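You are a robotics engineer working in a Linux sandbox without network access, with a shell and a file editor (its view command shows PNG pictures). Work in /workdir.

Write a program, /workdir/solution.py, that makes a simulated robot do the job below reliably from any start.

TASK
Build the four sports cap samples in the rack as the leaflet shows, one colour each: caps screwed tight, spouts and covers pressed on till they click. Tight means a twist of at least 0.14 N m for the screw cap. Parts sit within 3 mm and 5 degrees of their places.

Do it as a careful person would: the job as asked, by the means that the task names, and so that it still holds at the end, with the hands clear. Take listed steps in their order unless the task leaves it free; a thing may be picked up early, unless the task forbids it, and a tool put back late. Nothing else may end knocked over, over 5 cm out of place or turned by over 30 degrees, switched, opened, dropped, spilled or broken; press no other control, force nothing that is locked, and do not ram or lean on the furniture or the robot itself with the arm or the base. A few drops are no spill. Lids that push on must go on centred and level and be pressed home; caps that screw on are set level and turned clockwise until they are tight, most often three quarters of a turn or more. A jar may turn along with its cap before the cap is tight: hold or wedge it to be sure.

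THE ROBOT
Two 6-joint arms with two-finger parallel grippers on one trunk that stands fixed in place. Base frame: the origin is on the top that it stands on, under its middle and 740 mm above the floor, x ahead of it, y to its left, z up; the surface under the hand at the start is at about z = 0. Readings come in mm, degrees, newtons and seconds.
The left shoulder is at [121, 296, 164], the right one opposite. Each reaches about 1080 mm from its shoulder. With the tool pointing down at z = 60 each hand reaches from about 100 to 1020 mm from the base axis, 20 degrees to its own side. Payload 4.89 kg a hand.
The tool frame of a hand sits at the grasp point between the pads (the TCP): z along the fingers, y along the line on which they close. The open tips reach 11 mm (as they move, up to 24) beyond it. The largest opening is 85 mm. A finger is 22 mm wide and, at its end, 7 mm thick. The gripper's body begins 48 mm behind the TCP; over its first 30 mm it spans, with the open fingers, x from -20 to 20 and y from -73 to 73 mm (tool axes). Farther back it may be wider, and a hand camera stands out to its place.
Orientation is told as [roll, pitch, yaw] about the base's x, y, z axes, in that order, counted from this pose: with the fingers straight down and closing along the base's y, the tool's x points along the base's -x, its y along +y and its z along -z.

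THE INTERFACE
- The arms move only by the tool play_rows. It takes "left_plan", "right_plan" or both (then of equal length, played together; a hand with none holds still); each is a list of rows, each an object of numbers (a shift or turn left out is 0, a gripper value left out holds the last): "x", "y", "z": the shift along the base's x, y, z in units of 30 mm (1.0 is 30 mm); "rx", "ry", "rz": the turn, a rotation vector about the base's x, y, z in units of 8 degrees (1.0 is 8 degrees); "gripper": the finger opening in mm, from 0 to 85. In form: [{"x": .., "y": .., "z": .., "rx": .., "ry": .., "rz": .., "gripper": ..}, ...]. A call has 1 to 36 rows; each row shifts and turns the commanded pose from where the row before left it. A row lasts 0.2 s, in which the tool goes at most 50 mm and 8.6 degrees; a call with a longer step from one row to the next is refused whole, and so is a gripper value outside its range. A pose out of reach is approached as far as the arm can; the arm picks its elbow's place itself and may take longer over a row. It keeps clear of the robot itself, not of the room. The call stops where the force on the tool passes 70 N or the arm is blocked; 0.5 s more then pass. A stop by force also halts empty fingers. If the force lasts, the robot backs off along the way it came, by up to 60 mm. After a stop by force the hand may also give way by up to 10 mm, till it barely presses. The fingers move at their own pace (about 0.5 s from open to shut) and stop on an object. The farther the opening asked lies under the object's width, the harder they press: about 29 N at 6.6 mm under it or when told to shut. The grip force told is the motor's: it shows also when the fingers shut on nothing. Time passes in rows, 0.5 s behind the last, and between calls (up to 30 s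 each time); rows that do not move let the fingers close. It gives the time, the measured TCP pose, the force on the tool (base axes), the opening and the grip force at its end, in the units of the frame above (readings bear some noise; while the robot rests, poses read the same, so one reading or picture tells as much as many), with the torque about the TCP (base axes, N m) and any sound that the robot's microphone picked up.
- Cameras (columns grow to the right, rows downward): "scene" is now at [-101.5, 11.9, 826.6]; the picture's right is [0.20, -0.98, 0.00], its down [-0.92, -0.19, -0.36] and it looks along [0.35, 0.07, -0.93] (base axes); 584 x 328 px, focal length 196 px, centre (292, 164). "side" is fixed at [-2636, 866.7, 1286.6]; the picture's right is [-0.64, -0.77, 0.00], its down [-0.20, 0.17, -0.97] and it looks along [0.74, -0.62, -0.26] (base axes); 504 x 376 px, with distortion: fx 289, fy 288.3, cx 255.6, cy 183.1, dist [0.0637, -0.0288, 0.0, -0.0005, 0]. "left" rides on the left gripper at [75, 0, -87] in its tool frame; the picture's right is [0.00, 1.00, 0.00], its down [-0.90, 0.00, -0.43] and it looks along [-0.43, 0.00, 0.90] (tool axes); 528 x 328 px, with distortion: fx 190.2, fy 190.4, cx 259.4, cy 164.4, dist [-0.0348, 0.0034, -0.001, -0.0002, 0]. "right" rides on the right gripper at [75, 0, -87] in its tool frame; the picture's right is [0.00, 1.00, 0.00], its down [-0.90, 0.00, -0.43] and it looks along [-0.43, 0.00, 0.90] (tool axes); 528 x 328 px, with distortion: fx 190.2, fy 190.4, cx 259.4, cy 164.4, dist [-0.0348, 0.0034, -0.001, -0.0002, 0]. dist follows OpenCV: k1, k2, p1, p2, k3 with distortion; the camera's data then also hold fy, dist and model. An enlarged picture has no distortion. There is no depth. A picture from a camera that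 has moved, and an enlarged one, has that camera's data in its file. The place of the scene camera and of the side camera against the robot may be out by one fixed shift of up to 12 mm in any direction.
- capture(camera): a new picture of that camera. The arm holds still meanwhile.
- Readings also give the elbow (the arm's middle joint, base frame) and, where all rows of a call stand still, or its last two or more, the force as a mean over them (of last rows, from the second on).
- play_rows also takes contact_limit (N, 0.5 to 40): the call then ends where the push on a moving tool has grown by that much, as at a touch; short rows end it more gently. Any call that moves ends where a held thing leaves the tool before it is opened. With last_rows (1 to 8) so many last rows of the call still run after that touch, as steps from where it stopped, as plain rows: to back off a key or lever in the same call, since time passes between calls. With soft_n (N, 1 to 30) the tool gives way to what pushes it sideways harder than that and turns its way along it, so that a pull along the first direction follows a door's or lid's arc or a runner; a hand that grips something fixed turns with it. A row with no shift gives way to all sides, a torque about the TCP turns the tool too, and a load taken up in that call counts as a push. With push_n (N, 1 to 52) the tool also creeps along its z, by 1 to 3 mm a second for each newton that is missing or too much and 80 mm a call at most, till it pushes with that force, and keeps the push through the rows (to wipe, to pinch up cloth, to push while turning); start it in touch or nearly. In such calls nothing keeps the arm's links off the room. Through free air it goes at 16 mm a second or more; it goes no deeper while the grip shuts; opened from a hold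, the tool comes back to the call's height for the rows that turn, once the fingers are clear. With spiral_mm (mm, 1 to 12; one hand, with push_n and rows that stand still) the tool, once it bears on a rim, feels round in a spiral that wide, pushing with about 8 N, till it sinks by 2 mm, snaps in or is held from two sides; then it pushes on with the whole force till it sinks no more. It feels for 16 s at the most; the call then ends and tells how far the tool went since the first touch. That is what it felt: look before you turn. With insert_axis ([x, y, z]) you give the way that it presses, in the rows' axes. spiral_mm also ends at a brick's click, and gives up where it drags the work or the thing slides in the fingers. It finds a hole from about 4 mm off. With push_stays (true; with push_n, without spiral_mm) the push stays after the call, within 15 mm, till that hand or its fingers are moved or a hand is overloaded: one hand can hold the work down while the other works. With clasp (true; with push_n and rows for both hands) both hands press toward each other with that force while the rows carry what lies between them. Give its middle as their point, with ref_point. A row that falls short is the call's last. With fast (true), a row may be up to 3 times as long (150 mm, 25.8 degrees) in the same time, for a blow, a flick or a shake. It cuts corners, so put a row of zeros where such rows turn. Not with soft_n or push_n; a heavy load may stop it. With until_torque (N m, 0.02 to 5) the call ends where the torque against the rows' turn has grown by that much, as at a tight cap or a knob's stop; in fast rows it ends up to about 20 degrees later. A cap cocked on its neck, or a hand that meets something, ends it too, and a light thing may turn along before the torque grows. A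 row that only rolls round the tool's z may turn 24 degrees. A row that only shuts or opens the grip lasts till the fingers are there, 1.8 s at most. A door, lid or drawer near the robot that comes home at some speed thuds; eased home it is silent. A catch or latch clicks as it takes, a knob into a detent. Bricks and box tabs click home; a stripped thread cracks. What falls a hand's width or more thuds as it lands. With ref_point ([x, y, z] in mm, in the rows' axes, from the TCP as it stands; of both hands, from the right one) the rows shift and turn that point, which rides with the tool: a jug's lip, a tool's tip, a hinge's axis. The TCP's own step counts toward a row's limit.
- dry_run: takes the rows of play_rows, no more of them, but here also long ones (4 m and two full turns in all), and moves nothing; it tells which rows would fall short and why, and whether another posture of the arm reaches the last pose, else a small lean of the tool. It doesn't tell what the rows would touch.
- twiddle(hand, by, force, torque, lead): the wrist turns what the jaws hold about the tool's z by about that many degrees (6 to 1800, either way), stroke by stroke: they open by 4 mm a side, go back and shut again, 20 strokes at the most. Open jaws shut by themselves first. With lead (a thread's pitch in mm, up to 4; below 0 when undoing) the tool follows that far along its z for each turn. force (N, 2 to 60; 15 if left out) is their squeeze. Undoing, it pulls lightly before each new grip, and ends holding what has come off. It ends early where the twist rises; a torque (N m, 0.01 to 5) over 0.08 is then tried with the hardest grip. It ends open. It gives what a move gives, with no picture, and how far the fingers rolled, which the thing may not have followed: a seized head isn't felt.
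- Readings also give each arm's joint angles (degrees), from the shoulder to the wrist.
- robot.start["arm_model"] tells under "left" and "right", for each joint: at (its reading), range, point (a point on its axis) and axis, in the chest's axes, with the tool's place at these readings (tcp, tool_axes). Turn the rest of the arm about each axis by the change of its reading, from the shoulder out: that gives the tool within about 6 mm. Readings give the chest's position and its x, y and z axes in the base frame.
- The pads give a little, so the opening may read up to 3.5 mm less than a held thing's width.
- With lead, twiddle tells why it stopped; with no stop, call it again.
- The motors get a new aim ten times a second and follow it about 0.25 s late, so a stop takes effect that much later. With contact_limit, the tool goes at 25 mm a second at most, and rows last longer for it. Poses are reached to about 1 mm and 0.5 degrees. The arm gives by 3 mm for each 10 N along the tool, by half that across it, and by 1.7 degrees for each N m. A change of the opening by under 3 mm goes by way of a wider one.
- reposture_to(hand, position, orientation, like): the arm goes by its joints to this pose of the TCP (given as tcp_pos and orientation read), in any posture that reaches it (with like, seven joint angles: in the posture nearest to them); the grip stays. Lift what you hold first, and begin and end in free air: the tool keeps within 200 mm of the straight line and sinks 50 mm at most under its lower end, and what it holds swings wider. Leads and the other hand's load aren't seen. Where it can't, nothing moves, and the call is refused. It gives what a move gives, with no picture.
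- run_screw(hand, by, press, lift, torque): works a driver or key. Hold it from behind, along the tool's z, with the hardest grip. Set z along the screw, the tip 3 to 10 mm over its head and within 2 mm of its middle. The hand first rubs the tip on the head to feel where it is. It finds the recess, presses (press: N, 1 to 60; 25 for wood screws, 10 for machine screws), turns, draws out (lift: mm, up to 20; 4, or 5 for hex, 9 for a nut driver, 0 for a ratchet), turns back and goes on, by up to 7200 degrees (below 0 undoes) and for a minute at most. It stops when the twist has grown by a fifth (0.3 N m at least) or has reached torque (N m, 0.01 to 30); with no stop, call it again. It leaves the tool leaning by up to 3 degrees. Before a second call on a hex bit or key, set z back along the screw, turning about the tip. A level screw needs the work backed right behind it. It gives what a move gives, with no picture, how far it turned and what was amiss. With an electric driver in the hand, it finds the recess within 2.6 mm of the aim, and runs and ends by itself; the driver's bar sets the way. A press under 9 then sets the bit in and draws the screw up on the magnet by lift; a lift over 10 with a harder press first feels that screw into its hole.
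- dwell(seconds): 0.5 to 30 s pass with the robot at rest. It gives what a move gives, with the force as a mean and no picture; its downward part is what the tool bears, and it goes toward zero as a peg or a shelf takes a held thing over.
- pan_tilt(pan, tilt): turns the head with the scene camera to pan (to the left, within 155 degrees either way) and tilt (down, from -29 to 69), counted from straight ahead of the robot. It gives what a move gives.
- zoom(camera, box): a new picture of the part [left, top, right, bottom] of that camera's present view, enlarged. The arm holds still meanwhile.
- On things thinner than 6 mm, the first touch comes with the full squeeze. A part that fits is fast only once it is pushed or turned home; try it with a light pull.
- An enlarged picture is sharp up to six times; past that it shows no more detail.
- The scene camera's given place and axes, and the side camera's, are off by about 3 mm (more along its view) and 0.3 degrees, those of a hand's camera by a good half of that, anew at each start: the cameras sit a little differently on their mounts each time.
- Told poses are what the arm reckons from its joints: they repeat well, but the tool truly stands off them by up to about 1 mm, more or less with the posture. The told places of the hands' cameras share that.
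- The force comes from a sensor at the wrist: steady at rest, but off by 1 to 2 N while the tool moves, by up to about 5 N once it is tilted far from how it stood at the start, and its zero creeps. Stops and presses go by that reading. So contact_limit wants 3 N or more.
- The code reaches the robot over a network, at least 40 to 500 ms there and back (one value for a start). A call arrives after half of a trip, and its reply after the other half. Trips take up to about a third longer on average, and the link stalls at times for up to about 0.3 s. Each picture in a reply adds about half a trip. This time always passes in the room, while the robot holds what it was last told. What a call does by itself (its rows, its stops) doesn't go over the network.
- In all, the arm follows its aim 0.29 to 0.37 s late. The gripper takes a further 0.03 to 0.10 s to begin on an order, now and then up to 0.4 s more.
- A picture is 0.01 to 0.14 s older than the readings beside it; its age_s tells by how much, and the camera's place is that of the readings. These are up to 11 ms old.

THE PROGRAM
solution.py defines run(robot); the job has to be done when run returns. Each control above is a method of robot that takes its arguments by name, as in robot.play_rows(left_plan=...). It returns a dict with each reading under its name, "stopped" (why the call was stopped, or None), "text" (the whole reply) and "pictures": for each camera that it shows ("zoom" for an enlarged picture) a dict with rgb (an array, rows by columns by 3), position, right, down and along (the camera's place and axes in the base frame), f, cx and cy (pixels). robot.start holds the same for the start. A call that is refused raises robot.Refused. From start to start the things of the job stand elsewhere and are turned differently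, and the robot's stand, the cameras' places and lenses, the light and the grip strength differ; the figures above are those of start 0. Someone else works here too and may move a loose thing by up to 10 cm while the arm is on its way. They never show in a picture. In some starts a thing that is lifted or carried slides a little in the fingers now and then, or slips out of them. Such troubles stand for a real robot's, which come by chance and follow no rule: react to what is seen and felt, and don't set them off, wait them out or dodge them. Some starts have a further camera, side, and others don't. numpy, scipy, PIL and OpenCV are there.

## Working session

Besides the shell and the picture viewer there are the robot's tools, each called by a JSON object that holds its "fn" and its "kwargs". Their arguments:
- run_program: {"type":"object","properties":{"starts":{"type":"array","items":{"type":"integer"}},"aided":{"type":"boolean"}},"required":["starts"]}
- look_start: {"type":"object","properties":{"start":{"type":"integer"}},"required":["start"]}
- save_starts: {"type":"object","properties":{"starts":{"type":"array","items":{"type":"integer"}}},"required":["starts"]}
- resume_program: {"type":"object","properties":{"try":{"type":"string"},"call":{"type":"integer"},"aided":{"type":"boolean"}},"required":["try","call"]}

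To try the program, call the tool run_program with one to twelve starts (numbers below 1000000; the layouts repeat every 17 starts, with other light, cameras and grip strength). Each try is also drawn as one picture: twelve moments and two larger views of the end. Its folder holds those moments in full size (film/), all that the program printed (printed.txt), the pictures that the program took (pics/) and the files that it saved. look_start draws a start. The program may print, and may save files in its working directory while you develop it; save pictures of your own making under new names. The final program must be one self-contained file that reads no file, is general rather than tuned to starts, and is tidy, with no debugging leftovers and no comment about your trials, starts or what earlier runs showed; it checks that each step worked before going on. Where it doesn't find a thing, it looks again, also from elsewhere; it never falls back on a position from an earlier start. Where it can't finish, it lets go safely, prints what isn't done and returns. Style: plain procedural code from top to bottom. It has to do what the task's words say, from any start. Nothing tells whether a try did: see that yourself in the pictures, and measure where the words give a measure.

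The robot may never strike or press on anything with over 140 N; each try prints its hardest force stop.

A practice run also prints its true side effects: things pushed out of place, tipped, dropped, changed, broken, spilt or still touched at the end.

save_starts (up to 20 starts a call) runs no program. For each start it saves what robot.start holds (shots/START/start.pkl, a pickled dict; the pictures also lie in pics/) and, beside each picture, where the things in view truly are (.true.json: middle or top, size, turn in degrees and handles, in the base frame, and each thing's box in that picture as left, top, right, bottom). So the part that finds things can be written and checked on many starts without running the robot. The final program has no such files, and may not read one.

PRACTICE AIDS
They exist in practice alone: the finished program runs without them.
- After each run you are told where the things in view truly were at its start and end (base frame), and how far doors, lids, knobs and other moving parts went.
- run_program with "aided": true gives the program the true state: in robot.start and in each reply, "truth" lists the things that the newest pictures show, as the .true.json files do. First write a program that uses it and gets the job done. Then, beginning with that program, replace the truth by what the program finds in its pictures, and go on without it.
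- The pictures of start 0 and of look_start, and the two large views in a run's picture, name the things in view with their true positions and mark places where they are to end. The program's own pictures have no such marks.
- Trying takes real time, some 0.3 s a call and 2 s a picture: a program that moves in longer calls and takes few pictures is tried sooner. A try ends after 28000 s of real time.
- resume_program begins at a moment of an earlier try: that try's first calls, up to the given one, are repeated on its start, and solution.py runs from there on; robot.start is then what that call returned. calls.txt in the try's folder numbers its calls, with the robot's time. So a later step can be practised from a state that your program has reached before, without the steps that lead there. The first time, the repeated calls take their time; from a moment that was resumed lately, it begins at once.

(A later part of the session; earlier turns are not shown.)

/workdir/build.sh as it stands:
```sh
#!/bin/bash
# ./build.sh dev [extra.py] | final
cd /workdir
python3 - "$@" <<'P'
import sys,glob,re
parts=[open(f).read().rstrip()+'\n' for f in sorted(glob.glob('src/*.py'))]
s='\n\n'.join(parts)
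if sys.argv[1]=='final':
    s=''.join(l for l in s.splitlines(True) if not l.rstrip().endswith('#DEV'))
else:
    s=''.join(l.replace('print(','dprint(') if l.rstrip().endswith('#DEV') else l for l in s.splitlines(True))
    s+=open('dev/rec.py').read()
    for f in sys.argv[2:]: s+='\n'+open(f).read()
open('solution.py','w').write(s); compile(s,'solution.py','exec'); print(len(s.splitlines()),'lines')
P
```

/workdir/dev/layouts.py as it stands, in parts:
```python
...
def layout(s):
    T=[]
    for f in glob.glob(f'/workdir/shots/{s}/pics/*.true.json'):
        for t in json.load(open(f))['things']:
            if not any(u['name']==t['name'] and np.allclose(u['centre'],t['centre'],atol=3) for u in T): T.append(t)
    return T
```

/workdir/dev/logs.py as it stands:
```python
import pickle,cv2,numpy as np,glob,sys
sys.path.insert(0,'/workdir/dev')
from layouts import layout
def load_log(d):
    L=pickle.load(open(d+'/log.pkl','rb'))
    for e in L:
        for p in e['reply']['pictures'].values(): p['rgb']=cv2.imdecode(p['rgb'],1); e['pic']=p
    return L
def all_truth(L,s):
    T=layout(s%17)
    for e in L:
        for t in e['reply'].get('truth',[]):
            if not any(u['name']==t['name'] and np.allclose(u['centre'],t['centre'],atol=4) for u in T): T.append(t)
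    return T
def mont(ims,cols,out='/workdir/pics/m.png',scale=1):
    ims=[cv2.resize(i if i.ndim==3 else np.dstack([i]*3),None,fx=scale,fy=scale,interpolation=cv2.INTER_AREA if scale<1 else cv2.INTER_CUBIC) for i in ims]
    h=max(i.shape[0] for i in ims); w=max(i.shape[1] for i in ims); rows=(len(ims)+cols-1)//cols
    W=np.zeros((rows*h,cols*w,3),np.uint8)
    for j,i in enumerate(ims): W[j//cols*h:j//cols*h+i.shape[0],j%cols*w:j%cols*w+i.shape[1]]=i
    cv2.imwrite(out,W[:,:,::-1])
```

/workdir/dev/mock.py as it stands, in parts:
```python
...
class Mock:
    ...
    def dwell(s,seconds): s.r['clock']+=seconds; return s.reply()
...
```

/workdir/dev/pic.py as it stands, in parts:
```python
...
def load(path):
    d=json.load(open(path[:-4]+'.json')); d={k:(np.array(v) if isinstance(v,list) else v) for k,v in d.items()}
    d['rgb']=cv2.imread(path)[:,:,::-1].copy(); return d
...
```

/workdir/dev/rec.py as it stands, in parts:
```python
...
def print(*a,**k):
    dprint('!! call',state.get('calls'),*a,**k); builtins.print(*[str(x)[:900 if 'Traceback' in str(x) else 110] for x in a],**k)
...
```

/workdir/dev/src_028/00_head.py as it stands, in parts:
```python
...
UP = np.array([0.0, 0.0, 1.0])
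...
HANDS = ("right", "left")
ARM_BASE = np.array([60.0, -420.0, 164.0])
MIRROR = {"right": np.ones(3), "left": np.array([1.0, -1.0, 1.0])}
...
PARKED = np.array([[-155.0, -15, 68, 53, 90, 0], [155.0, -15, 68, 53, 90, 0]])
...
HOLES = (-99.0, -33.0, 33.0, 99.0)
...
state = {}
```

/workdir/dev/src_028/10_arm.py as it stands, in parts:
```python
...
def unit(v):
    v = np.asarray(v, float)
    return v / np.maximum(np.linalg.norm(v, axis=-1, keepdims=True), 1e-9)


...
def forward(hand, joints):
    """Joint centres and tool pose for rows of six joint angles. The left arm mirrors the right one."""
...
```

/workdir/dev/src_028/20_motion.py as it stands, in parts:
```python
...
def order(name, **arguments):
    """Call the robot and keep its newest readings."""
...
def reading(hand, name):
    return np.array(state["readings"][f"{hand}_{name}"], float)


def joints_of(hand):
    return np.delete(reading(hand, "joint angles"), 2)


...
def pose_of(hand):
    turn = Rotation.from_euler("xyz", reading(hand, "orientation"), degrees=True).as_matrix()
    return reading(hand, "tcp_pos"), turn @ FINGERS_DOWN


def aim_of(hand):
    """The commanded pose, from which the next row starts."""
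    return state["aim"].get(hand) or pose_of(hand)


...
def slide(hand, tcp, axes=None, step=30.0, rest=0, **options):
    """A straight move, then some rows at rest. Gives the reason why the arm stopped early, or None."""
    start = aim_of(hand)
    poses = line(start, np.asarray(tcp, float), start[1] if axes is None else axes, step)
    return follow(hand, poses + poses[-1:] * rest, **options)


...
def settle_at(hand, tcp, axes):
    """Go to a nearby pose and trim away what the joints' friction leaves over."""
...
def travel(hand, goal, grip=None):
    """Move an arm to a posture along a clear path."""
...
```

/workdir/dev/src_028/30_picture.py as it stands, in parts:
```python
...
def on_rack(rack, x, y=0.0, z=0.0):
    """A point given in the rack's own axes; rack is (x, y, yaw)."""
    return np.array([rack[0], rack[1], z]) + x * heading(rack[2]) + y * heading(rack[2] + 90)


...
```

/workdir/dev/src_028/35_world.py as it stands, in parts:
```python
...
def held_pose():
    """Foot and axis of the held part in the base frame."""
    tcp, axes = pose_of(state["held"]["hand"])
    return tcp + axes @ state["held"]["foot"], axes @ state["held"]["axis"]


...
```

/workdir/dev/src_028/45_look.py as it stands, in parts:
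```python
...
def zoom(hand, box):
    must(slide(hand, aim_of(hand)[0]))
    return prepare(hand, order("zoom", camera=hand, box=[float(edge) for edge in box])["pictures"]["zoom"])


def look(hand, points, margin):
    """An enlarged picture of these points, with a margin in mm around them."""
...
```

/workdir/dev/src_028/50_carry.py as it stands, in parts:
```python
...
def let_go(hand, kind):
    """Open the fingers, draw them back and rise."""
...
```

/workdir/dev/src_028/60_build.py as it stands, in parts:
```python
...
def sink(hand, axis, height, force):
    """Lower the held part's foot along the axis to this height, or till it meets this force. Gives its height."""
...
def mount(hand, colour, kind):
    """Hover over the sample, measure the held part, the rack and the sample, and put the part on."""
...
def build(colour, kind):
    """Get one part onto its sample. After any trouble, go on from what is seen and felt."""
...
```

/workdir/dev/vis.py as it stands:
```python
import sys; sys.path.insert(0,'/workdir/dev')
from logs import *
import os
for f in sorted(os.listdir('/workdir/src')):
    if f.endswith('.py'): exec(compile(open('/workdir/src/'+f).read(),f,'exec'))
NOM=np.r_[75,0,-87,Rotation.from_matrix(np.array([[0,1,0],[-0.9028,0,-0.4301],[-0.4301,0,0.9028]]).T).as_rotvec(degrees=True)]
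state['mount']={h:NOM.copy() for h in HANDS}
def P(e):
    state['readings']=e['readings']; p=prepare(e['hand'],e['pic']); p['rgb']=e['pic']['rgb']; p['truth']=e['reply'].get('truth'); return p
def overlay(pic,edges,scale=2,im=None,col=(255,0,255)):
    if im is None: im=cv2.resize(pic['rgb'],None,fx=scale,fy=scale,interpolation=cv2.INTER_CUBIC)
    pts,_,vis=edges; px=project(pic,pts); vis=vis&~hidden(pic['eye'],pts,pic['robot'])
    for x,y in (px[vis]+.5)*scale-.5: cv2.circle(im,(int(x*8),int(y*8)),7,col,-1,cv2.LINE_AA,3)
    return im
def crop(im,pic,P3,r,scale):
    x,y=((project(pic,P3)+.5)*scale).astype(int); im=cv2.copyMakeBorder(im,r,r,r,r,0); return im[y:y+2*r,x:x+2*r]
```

```bash
cd /workdir/dev && export OMP_NUM_THREADS=1 OPENBLAS_NUM_THREADS=1 && cat > t_tmp.py <<'E'
from vis import *
import json
for n in (102,104,109,113,118):
    L=pickle.load(open(f'/workdir/runs/028_start{n}/log.pkl','rb')); r=L[3]['readings']
    print(n,r['chest position'],r['left_elbow'],forward('left',np.delete(r['left_joint angles'],2))['elbow'].round(1))
for n in range(17):
    T=layout(n); K=[t for t in T if t['name']=='sample rack'][0]; rack=[*K['centre'][:2],K['yaw']]
    print(n,rack,[[int(np.hypot(*(on_rack(rack,x)-ARM_BASE*MIRROR[h])[:2])) for x in HOLES] for h in HANDS])
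E
python3 t_tmp.py | cut -c1-220
```

```text
102 [0.1, 0.0, 164.0] [163.0, 380.0, 575.1] [[162.7 379.9 574.5]]
104 [-0.1, -0.0, 164.0] [162.1, 379.8, 574.9] [[162.7 379.9 574.5]]
109 [0.1, 0.1, 164.1] [162.0, 380.1, 575.1] [[162.6 379.7 574.5]]
113 [-0.1, 0.1, 164.0] [163.0, 379.0, 573.9] [[163.2 379.4 574.3]]
118 [0.1, 0.1, 163.9] [162.1, 380.0, 575.2] [[162.5 379.5 574.5]]
0 [118.0, 186.0, -13.0] [[629, 613, 605, 603], [215, 228, 257, 299]]
1 [195.0, 134.0, -17.0] [[584, 573, 569, 573], [260, 295, 339, 389]]
2 [255.0, 128.0, 100.0] [[497, 553, 610, 669], [443, 381, 321, 263]]
3 [359.0, 180.0, -111.0] [[768, 703, 637, 571], [365, 374, 394, 424]]
4 [300.0, 0.0, -90.0] [[571, 512, 455, 400], [400, 455, 512, 571]]
5 [287.0, 176.0, 84.0] [[542, 605, 669, 733], [405, 355, 312, 278]]
6 [413.0, 169.0, 88.0] [[601, 657, 715, 774], [494, 452, 415, 387]]
7 [243.0, 203.0, 7.0] [[616, 636, 663, 694], [244, 267, 303, 348]]
8 [371.0, 213.0, -37.0] [[730, 712, 699, 693], [274, 340, 406, 472]]
9 [310.0, 13.0, -90.0] [[587, 528, 471, 417], [396, 449, 506, 564]]
10 [285.0, 13.0, 86.0] [[399, 457, 518, 580], [550, 493, 437, 385]]
11 [263.0, 267.0, 3.0] [[689, 706, 728, 755], [189, 229, 280, 336]]
12 [140.0, 130.0, 170.0] [[561, 555, 557, 567], [354, 316, 288, 273]]
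13 [238.0, 121.0, -180.0] [[607, 580, 560, 546], [407, 365, 332, 309]]
14 [227.0, 65.0, -91.0] [[607, 544, 481, 419], [306, 362, 422, 483]]
15 [352.0, 39.0, -83.0] [[623, 569, 518, 471], [397, 451, 508, 567]]
16 [352.0, 42.0, -180.0] [[605, 564, 529, 500], [543, 498, 458, 424]]
```

```bash
cd /workdir/dev && export OMP_NUM_THREADS=1 OPENBLAS_NUM_THREADS=1 && cat > mkresume.py <<'E'
# usage: mkresume.py try call [body.py] -> /tmp/resume.py (an extra file for build.sh dev)
import sys,pickle,base64,zlib
L=pickle.load(open('/workdir/runs/'+sys.argv[1]+'/log.pkl','rb')); e=[e for e in L if e['call']==int(sys.argv[2])][0]
blob=base64.b64encode(zlib.compress(pickle.dumps(e['state']))).decode()
body=open(sys.argv[3]).read() if len(sys.argv)>3 else 'def resumed(): build_all()\n'
open('/tmp/resume.py','w').write(f'''
import base64,zlib
def _run(robot):
    state.update(pickle.loads(zlib.decompress(base64.b64decode("{blob}"))))
    state.update(robot=robot,readings=robot.start)
    if "left_tcp_pos" not in robot.start: state["readings"]=robot.dwell(seconds=0.5)
    robot.start["pictures"]={{h:robot.capture(camera=h)["pictures"][h] for h in HANDS}}
    state.setdefault("random",np.random.default_rng(1)); state.setdefault("troubles",0)
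    resumed()
'''+body)
E
cat > e20.py <<'E'
def resumed():
    state['aim'].clear()
    travel('left',np.r_[73,PARKED[0,1:]])
    for pan in (20,8,2,-4,-10,-16,-22,-28,-34,-42,-50,-60):
        travel('left',np.r_[pan,PARKED[0,1:]])
        r=state['robot'].capture(camera='scene')
        print(pan,joints_of('left')[0],[(t['name'][:6],t['centre']) for t in r.get('truth',[]) if t['name'] in('sample rack','preform') and t['centre'][0]<330 and (t['name']!='preform' or t['centre'][0]<215)])
E
python3 mkresume.py 028_start113 209 e20.py && cd .. && ./build.sh dev /tmp/resume.py
```

```text
1717 lines
```

{"fn": "resume_program", "kwargs": {"try": "028_start113", "call": 209, "aided": true}}

```text
start 113: the program ran to its end; ended at 521 s after 27 calls; force stops 0; side effects: none; picture: runs/029_start113/film.png
truly, at the start (base frame, mm): sample rack middle [263.0, 267.0, 21.0], turned 3.0 degrees; preform middle [354.0, 437.0, 24.0], turned -56.0 degrees; preform middle [297.0, 520.0, 24.0], turned -56.0 degrees; preform middle [382.0, 395.0, 24.0], turned -56.0 degrees; preform middle [325.0, 479.0, 24.0], turned -56.0 degrees; screw cap middle [19.0, -173.0, 17.0], turned -93.0 degrees; spout middle [191.0, -324.0, 9.0], turned 167.0 degrees; dust cover middle [228.0, 138.0, 12.0], turned -131.0 degrees; screw cap middle [417.0, -112.0, 17.0], turned 115.0 degrees; dust cover middle [302.0, 108.0, 12.0], turned 71.0 degrees; screw cap middle [379.0, 134.0, 17.0], turned -45.0 degrees; dust cover middle [362.0, -232.0, 12.0], turned 129.0 degrees; screw cap middle [71.0, -80.0, 17.0], turned 49.0 degrees; spout middle [376.0, 58.0, 9.0], turned -142.0 degrees; dust cover middle [247.0, -200.0, 12.0], turned -127.0 degrees; leaflet middle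 [655.0, 87.0, 133.0], turned -87.0 degrees
truly, at the end (base frame, mm): sample rack middle [300.0, 277.0, 21.0], turned 1.0 degrees; preform middle [202.0, 276.0, 55.0], turned -19.0 degrees; preform middle [266.0, 276.0, 55.0], turned 98.0 degrees; preform middle [333.0, 277.0, 55.0], turned 49.0 degrees; preform middle [398.0, 278.0, 55.0], turned 134.0 degrees; screw cap middle [19.0, -173.0, 17.0], turned -93.0 degrees; spout middle [191.0, -324.0, 9.0], turned 167.0 degrees; dust cover middle [228.0, 138.0, 12.0], turned -131.0 degrees; screw cap middle [266.0, 276.0, 102.0], turned 3.0 degrees; spout middle [279.0, -133.0, 9.0], turned 125.0 degrees; dust cover middle [302.0, 108.0, 12.0], turned 71.0 degrees; screw cap middle [333.0, 277.0, 102.0], turned -153.0 degrees; spout middle [149.0, 47.0, 9.0], turned -137.0 degrees; dust cover middle [362.0, -232.0, 12.0], turned 129.0 degrees; screw cap middle [-1.0, -92.0, 17.0], turned 52.0 degrees; spout middle [376.0, 58.0, 9.0], turned -142.0 degrees
20 19.8 [('sample', [264.0, 267.0, 21.0]), ('prefor', [165.0, 261.0, 55.0])]
8 8.0 [('sample', [264.0, 267.0, 21.0]), ('prefor', [165.0, 261.0, 55.0])]
2 1.9 [('sample', [264.0, 267.0, 21.0]), ('prefor', [165.0, 261.0, 55.0])]
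-4 -4.0 [('sample', [264.0, 267.0, 21.0]), ('prefor', [165.0, 261.0, 55.0])]
-10 -10.0 [('sample', [264.0, 267.0, 21.0]), ('prefor', [165.0, 261.0, 55.0])]
-16 -16.1 [('sample', [264.0, 267.0, 21.0]), ('prefor', [165.0, 261.0, 55.0])]
-22 -22.0 [('sample', [268.0, 268.0, 21.0]), ('prefor', [171.0, 264.0, 54.0])]
-28 -28.2 [('sample', [283.0, 273.0, 21.0]), ('prefor', [185.0, 270.0, 55.0])]
-34 -34.2 [('sample', [292.0, 275.0, 21.0]), ('prefor', [195.0, 273.0, 55.0])]
-42 -42.2 [('sample', [299.0, 277.0, 21.0]), ('prefor', [202.0, 276.0, 55.0])]
-50 -50.3 [('sample', [300.0, 277.0, 21.0]), ('prefor', [202.0, 276.0, 55.0])]
-60 -60.1 [('sample', [300.0, 277.0, 21.0]), ('prefor', [202.0, 276.0, 55.0])]
end clock 520.3 calls 222 cpu 1
```

```bash
cd /workdir/dev && export OMP_NUM_THREADS=1 OPENBLAS_NUM_THREADS=1
cat > e21.py <<'E'
def fasten(hand,colour,kind,axis):
    def tr():
        r=state['robot'].capture(camera='scene'); p,a=held_pose()
        print('  truth',[(t['name'][:6],t['centre']) for t in r.get('truth',[]) if t['name'] in('sample rack','preform') and (t['name']!='preform' or np.hypot(*(np.array(t['centre'])-p)[:2])<30)],(p+46.5*a).round(1),state['rack'].round(1))
    top=aim_of(hand); order('dwell',seconds=.5); f0=reading(hand,'ft_force'); t0=reading(hand,'ft_torque'); print('free',f0,'tool z',top[1][:,2].round(2)); tr()
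    for d in (8,11,13,15,17,19,21):
        slide(hand,top[0]-d*UP,step=3,rest=2); df=reading(hand,'ft_force')-f0
        print(d,held_pose()[0].round(1),df.round(1),(reading(hand,'ft_torque')-t0).round(2))
        if df[2]>18: break
    tr(); r=state['robot'].zoom(camera='scene',box=[150,60,430,220]); look(hand,[held_pose()[0]],60)
    slide(hand,top[0],step=5,rest=1)
    stop=slide(hand,top[0]-25*UP,step=1.2,rest=1,soft_n=2,contact_limit=14); print('soft',stop,held_pose()[0].round(1),held_pose()[1].round(3),(reading(hand,'ft_force')-f0).round(1)); tr()
def resumed():
    mount('left','grey','preform')
E
python3 mkresume.py 028_start109 112 e21.py && cd .. && ./build.sh dev /tmp/resume.py
```

```text
1724 lines
```

{"fn": "resume_program", "kwargs": {"try": "028_start109", "call": 112, "aided": true}}

```text
start 109: the program ran to its end; ended at 286 s after 26 calls; force stops 0; side effects: sc grey preform is still touched; picture: runs/030_start109/film.png
truly, at the start (base frame, mm): sample rack middle [243.0, 203.0, 21.0], turned 7.0 degrees; preform middle [420.0, 387.0, 24.0], turned -73.0 degrees; preform middle [391.0, 484.0, 24.0], turned -73.0 degrees; preform middle [434.0, 340.0, 24.0], turned -73.0 degrees; preform middle [405.0, 436.0, 24.0], turned -73.0 degrees; screw cap middle [374.0, 116.0, 17.0], turned -6.0 degrees; dust cover middle [421.0, 246.0, 12.0], turned -83.0 degrees; screw cap middle [154.0, -101.0, 17.0], turned 54.0 degrees; dust cover middle [50.0, -211.0, 12.0], turned 16.0 degrees; screw cap middle [330.0, 45.0, 17.0], turned 68.0 degrees; spout middle [522.0, -19.0, 9.0], turned 97.0 degrees; dust cover middle [148.0, 120.0, 12.0], turned -90.0 degrees; screw cap middle [398.0, -354.0, 17.0], turned -137.0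 degrees; spout middle [401.0, -150.0, 9.0], turned -44.0 degrees; dust cover middle [300.0, -12.0, 12.0], turned 63.0 degrees; leaflet middle [645.0, 221.0, 133.0], turned -87.0 degrees
truly, at the end (base frame, mm): sample rack middle [244.0, 204.0, 21.0], turned 8.0 degrees; preform middle [145.0, 190.0, 77.0], turned -7.0 degrees; preform middle [211.0, 200.0, 55.0], turned 125.0 degrees; preform middle [276.0, 208.0, 55.0], turned 163.0 degrees; preform middle [342.0, 217.0, 55.0], turned 120.0 degrees; dust cover middle [421.0, 246.0, 12.0], turned -83.0 degrees; screw cap middle [154.0, -101.0, 17.0], turned 54.0 degrees; dust cover middle [50.0, -211.0, 12.0], turned 16.0 degrees; dust cover middle [148.0, 120.0, 12.0], turned -90.0 degrees; screw cap middle [398.0, -354.0, 17.0], turned -137.0 degrees; dust cover middle [300.0, -12.0, 12.0], turned 63.0 degrees; preform cradle middle [412.0, 416.0, 12.0], turned -74.0 degrees
free [0.8 3.  3.8] tool z [ 0.04  0.87 -0.5 ]
  truth [('sample', [244.0, 204.0, 21.0]), ('prefor', [144.0, 189.0, 94.0])] [145.3 190.4  93.6] [243.5 203.8   7.6]
8 [145.  190.3  39.1] [-0.4 -0.1  0.1] [-0.01 -0.03 -0.06]
11 [145.2 190.2  35.9] [-0.2 -0.2  0. ] [ 0.03 -0.02 -0.03]
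13 [145.6 190.8  33.8] [0.5 1.2 1.8] [ 0.04 -0.04 -0.06]
15 [145.5 191.4  31.8] [1.4 1.8 1.2] [ 0.03 -0.06 -0.04]
17 [145.9 191.3  30.2] [2.3 2.9 4.1] [ 0.05 -0.01  0.02]
19 [145.8 191.3  30.3] [ 1.3  3.2 10.5] [ 0.1   0.02 -0.03]
21 [145.9 191.2  30.2] [ 4.   5.1 18.9] [ 0.15  0.   -0.03]
  truth [('sample', [244.0, 204.0, 21.0]), ('prefor', [145.0, 190.0, 77.0])] [145.9 190.9  76.7] [243.5 203.8   7.6]
soft stopped in row 18 (left hand): the force on the tool changed by as much as was asked; the commanded pose now l [146.  191.1  29.8] [0.002 0.003 1.   ] [ 0.  -0.1  0.4]
  truth [('sample', [244.0, 204.0, 21.0]), ('prefor', [145.0, 190.0, 77.0])] [146.1 191.3  76.3] [243.5 203.8   7.6]
end clock 285.7 calls 132 cpu 1
```

```bash
cd /workdir/dev && export OMP_NUM_THREADS=1 OPENBLAS_NUM_THREADS=1 && cat > e21.py <<'E'
def fasten(hand,colour,kind,axis):
    def tr():
        r=state['robot'].capture(camera='scene')
        print('  truth',[(t['name'][:6],t['centre']) for t in r.get('truth',[]) if t['name'] in('sample rack','preform') and (t['name']!='preform' or t['centre'][0]<190)])
    top=aim_of(hand); c=top[0]+[1.3,1.4,0]
    for k,off in enumerate(([-1.3,-1.4],[2,0],[0,2],[-2,0],[0,-3],[3,3],[-4,2],[0,0],[-1.3,-1.4])):
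        slide(hand,aim_of(hand)[0]*[1,1,0]+top[0]*UP,top[1],step=8); settle_at(hand,c+np.r_[off,0],top[1]); free=reading(hand,'ft_force'); s=''
        for i in range(5):
            before=pose_of(hand)[0]; h=sink(hand,UP,22,10); df=reading(hand,'ft_force')-free; d=(pose_of(hand)[0]-before)*[1,1,0]
            s+=' h%.0f d%s f%s'%(h,d[:2].round(1),df[:2].round(1))
            if h<28 or k==8: break
            slide(hand,aim_of(hand)[0]+2*UP+0.7*unit(d+0.15*df*[1,1,0]),rest=1)
        builtins.print(off,s)
    tr(); let_go(hand,kind); tr()
def resumed():
    mount('left','grey','preform')
E
python3 mkresume.py 028_start109 112 e21.py && cd .. && ./build.sh dev /tmp/resume.py
```

```text
1726 lines
```

{"fn": "resume_program", "kwargs": {"try": "028_start109", "call": 112, "aided": true}}

```text
start 109: the program ran to its end; ended at 399 s after 86 calls; force stops 0; side effects: none; picture: runs/031_start109/film.png
truly, at the start (base frame, mm): sample rack middle [243.0, 203.0, 21.0], turned 7.0 degrees; preform middle [420.0, 387.0, 24.0], turned -73.0 degrees; preform middle [391.0, 484.0, 24.0], turned -73.0 degrees; preform middle [434.0, 340.0, 24.0], turned -73.0 degrees; preform middle [405.0, 436.0, 24.0], turned -73.0 degrees; screw cap middle [374.0, 116.0, 17.0], turned -6.0 degrees; dust cover middle [421.0, 246.0, 12.0], turned -83.0 degrees; screw cap middle [154.0, -101.0, 17.0], turned 54.0 degrees; dust cover middle [50.0, -211.0, 12.0], turned 16.0 degrees; screw cap middle [330.0, 45.0, 17.0], turned 68.0 degrees; spout middle [522.0, -19.0, 9.0], turned 97.0 degrees; dust cover middle [148.0, 120.0, 12.0], turned -90.0 degrees; screw cap middle [398.0, -354.0, 17.0], turned -137.0 degrees; spout middle [401.0, -150.0, 9.0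], turned -44.0 degrees; dust cover middle [300.0, -12.0, 12.0], turned 63.0 degrees; leaflet middle [645.0, 221.0, 133.0], turned -87.0 degrees
truly, at the end (base frame, mm): sample rack middle [243.0, 204.0, 21.0], turned 8.0 degrees; preform middle [145.0, 191.0, 55.0], turned -11.0 degrees; preform middle [210.0, 200.0, 55.0], turned 125.0 degrees; preform middle [276.0, 208.0, 55.0], turned 163.0 degrees; preform middle [342.0, 217.0, 55.0], turned 120.0 degrees; screw cap middle [374.0, 116.0, 17.0], turned -6.0 degrees; dust cover middle [421.0, 246.0, 12.0], turned -83.0 degrees; screw cap middle [154.0, -101.0, 17.0], turned 54.0 degrees; dust cover middle [50.0, -211.0, 12.0], turned 16.0 degrees; screw cap middle [398.0, -354.0, 17.0], turned -137.0 degrees; preform cradle middle [412.0, 416.0, 12.0], turned -74.0 degrees
[-1.3, -1.4]  h30 d[1.3 0.6] f[1.1 0.3] h22 d[0.5 0.3] f[0.9 3. ]
[2, 0]  h21 d[-0.4  0.1] f[-4.1  0.2]
[0, 2]  h30 d[ 0.3 -0.4] f[ 0.2 -0.4] h22 d[ 0.1 -0.2] f[-0.5  0. ]
[-2, 0]  h30 d[ 0.8 -0.6] f[2.9 0.6] h30 d[0.5 0.1] f[ 1.5 -0.1] h22 d[0.2 0.1] f[-0.2 -0.5]
[0, -3]  h30 d[0.5 1.4] f[0.9 3.4] h30 d[ 0.  -0.1] f[0.6 0.4] h30 d[-0.1  0.2] f[0.8 0.8] h22 d[0.1 0.3] f[1.1 3.5]
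[3, 3]  h34 d[-0.8 -2.2] f[-1.2 -2.5] h33 d[-1.6 -1.1] f[-1.4 -2.5] h30 d[-1.2 -1.2] f[-0.3 -3.2] h30 d[-0.2 -0.3] f[-0.1 -0.3] h22 d[0.1 0. ] f[ 0.1 -0.3]
[-4, 2]  h36 d[ 0.9 -1.5] f[ 2.9 -2.2] h35 d[ 1.9 -1.2] f[ 2.4 -1.3] h34 d[ 0.8 -0.1] f[ 2.3 -1.6] h34 d[ 1.4 -0.3] f[ 2. -2.] h30 d[ 1.  -0.3] f[ 1.3 -0.8]
[0, 0]  h22 d[-0.1  0.1] f[ 0.2 -0.3]
[-1.3, -1.4]  h30 d[1.1 1. ] f[0.8 0.6]
  truth [('sample', [243.0, 204.0, 21.0]), ('prefor', [144.0, 190.0, 77.0])]
  truth [('sample', [243.0, 204.0, 21.0]), ('prefor', [145.0, 191.0, 55.0])]
end clock 399.0 calls 194 cpu 1
```

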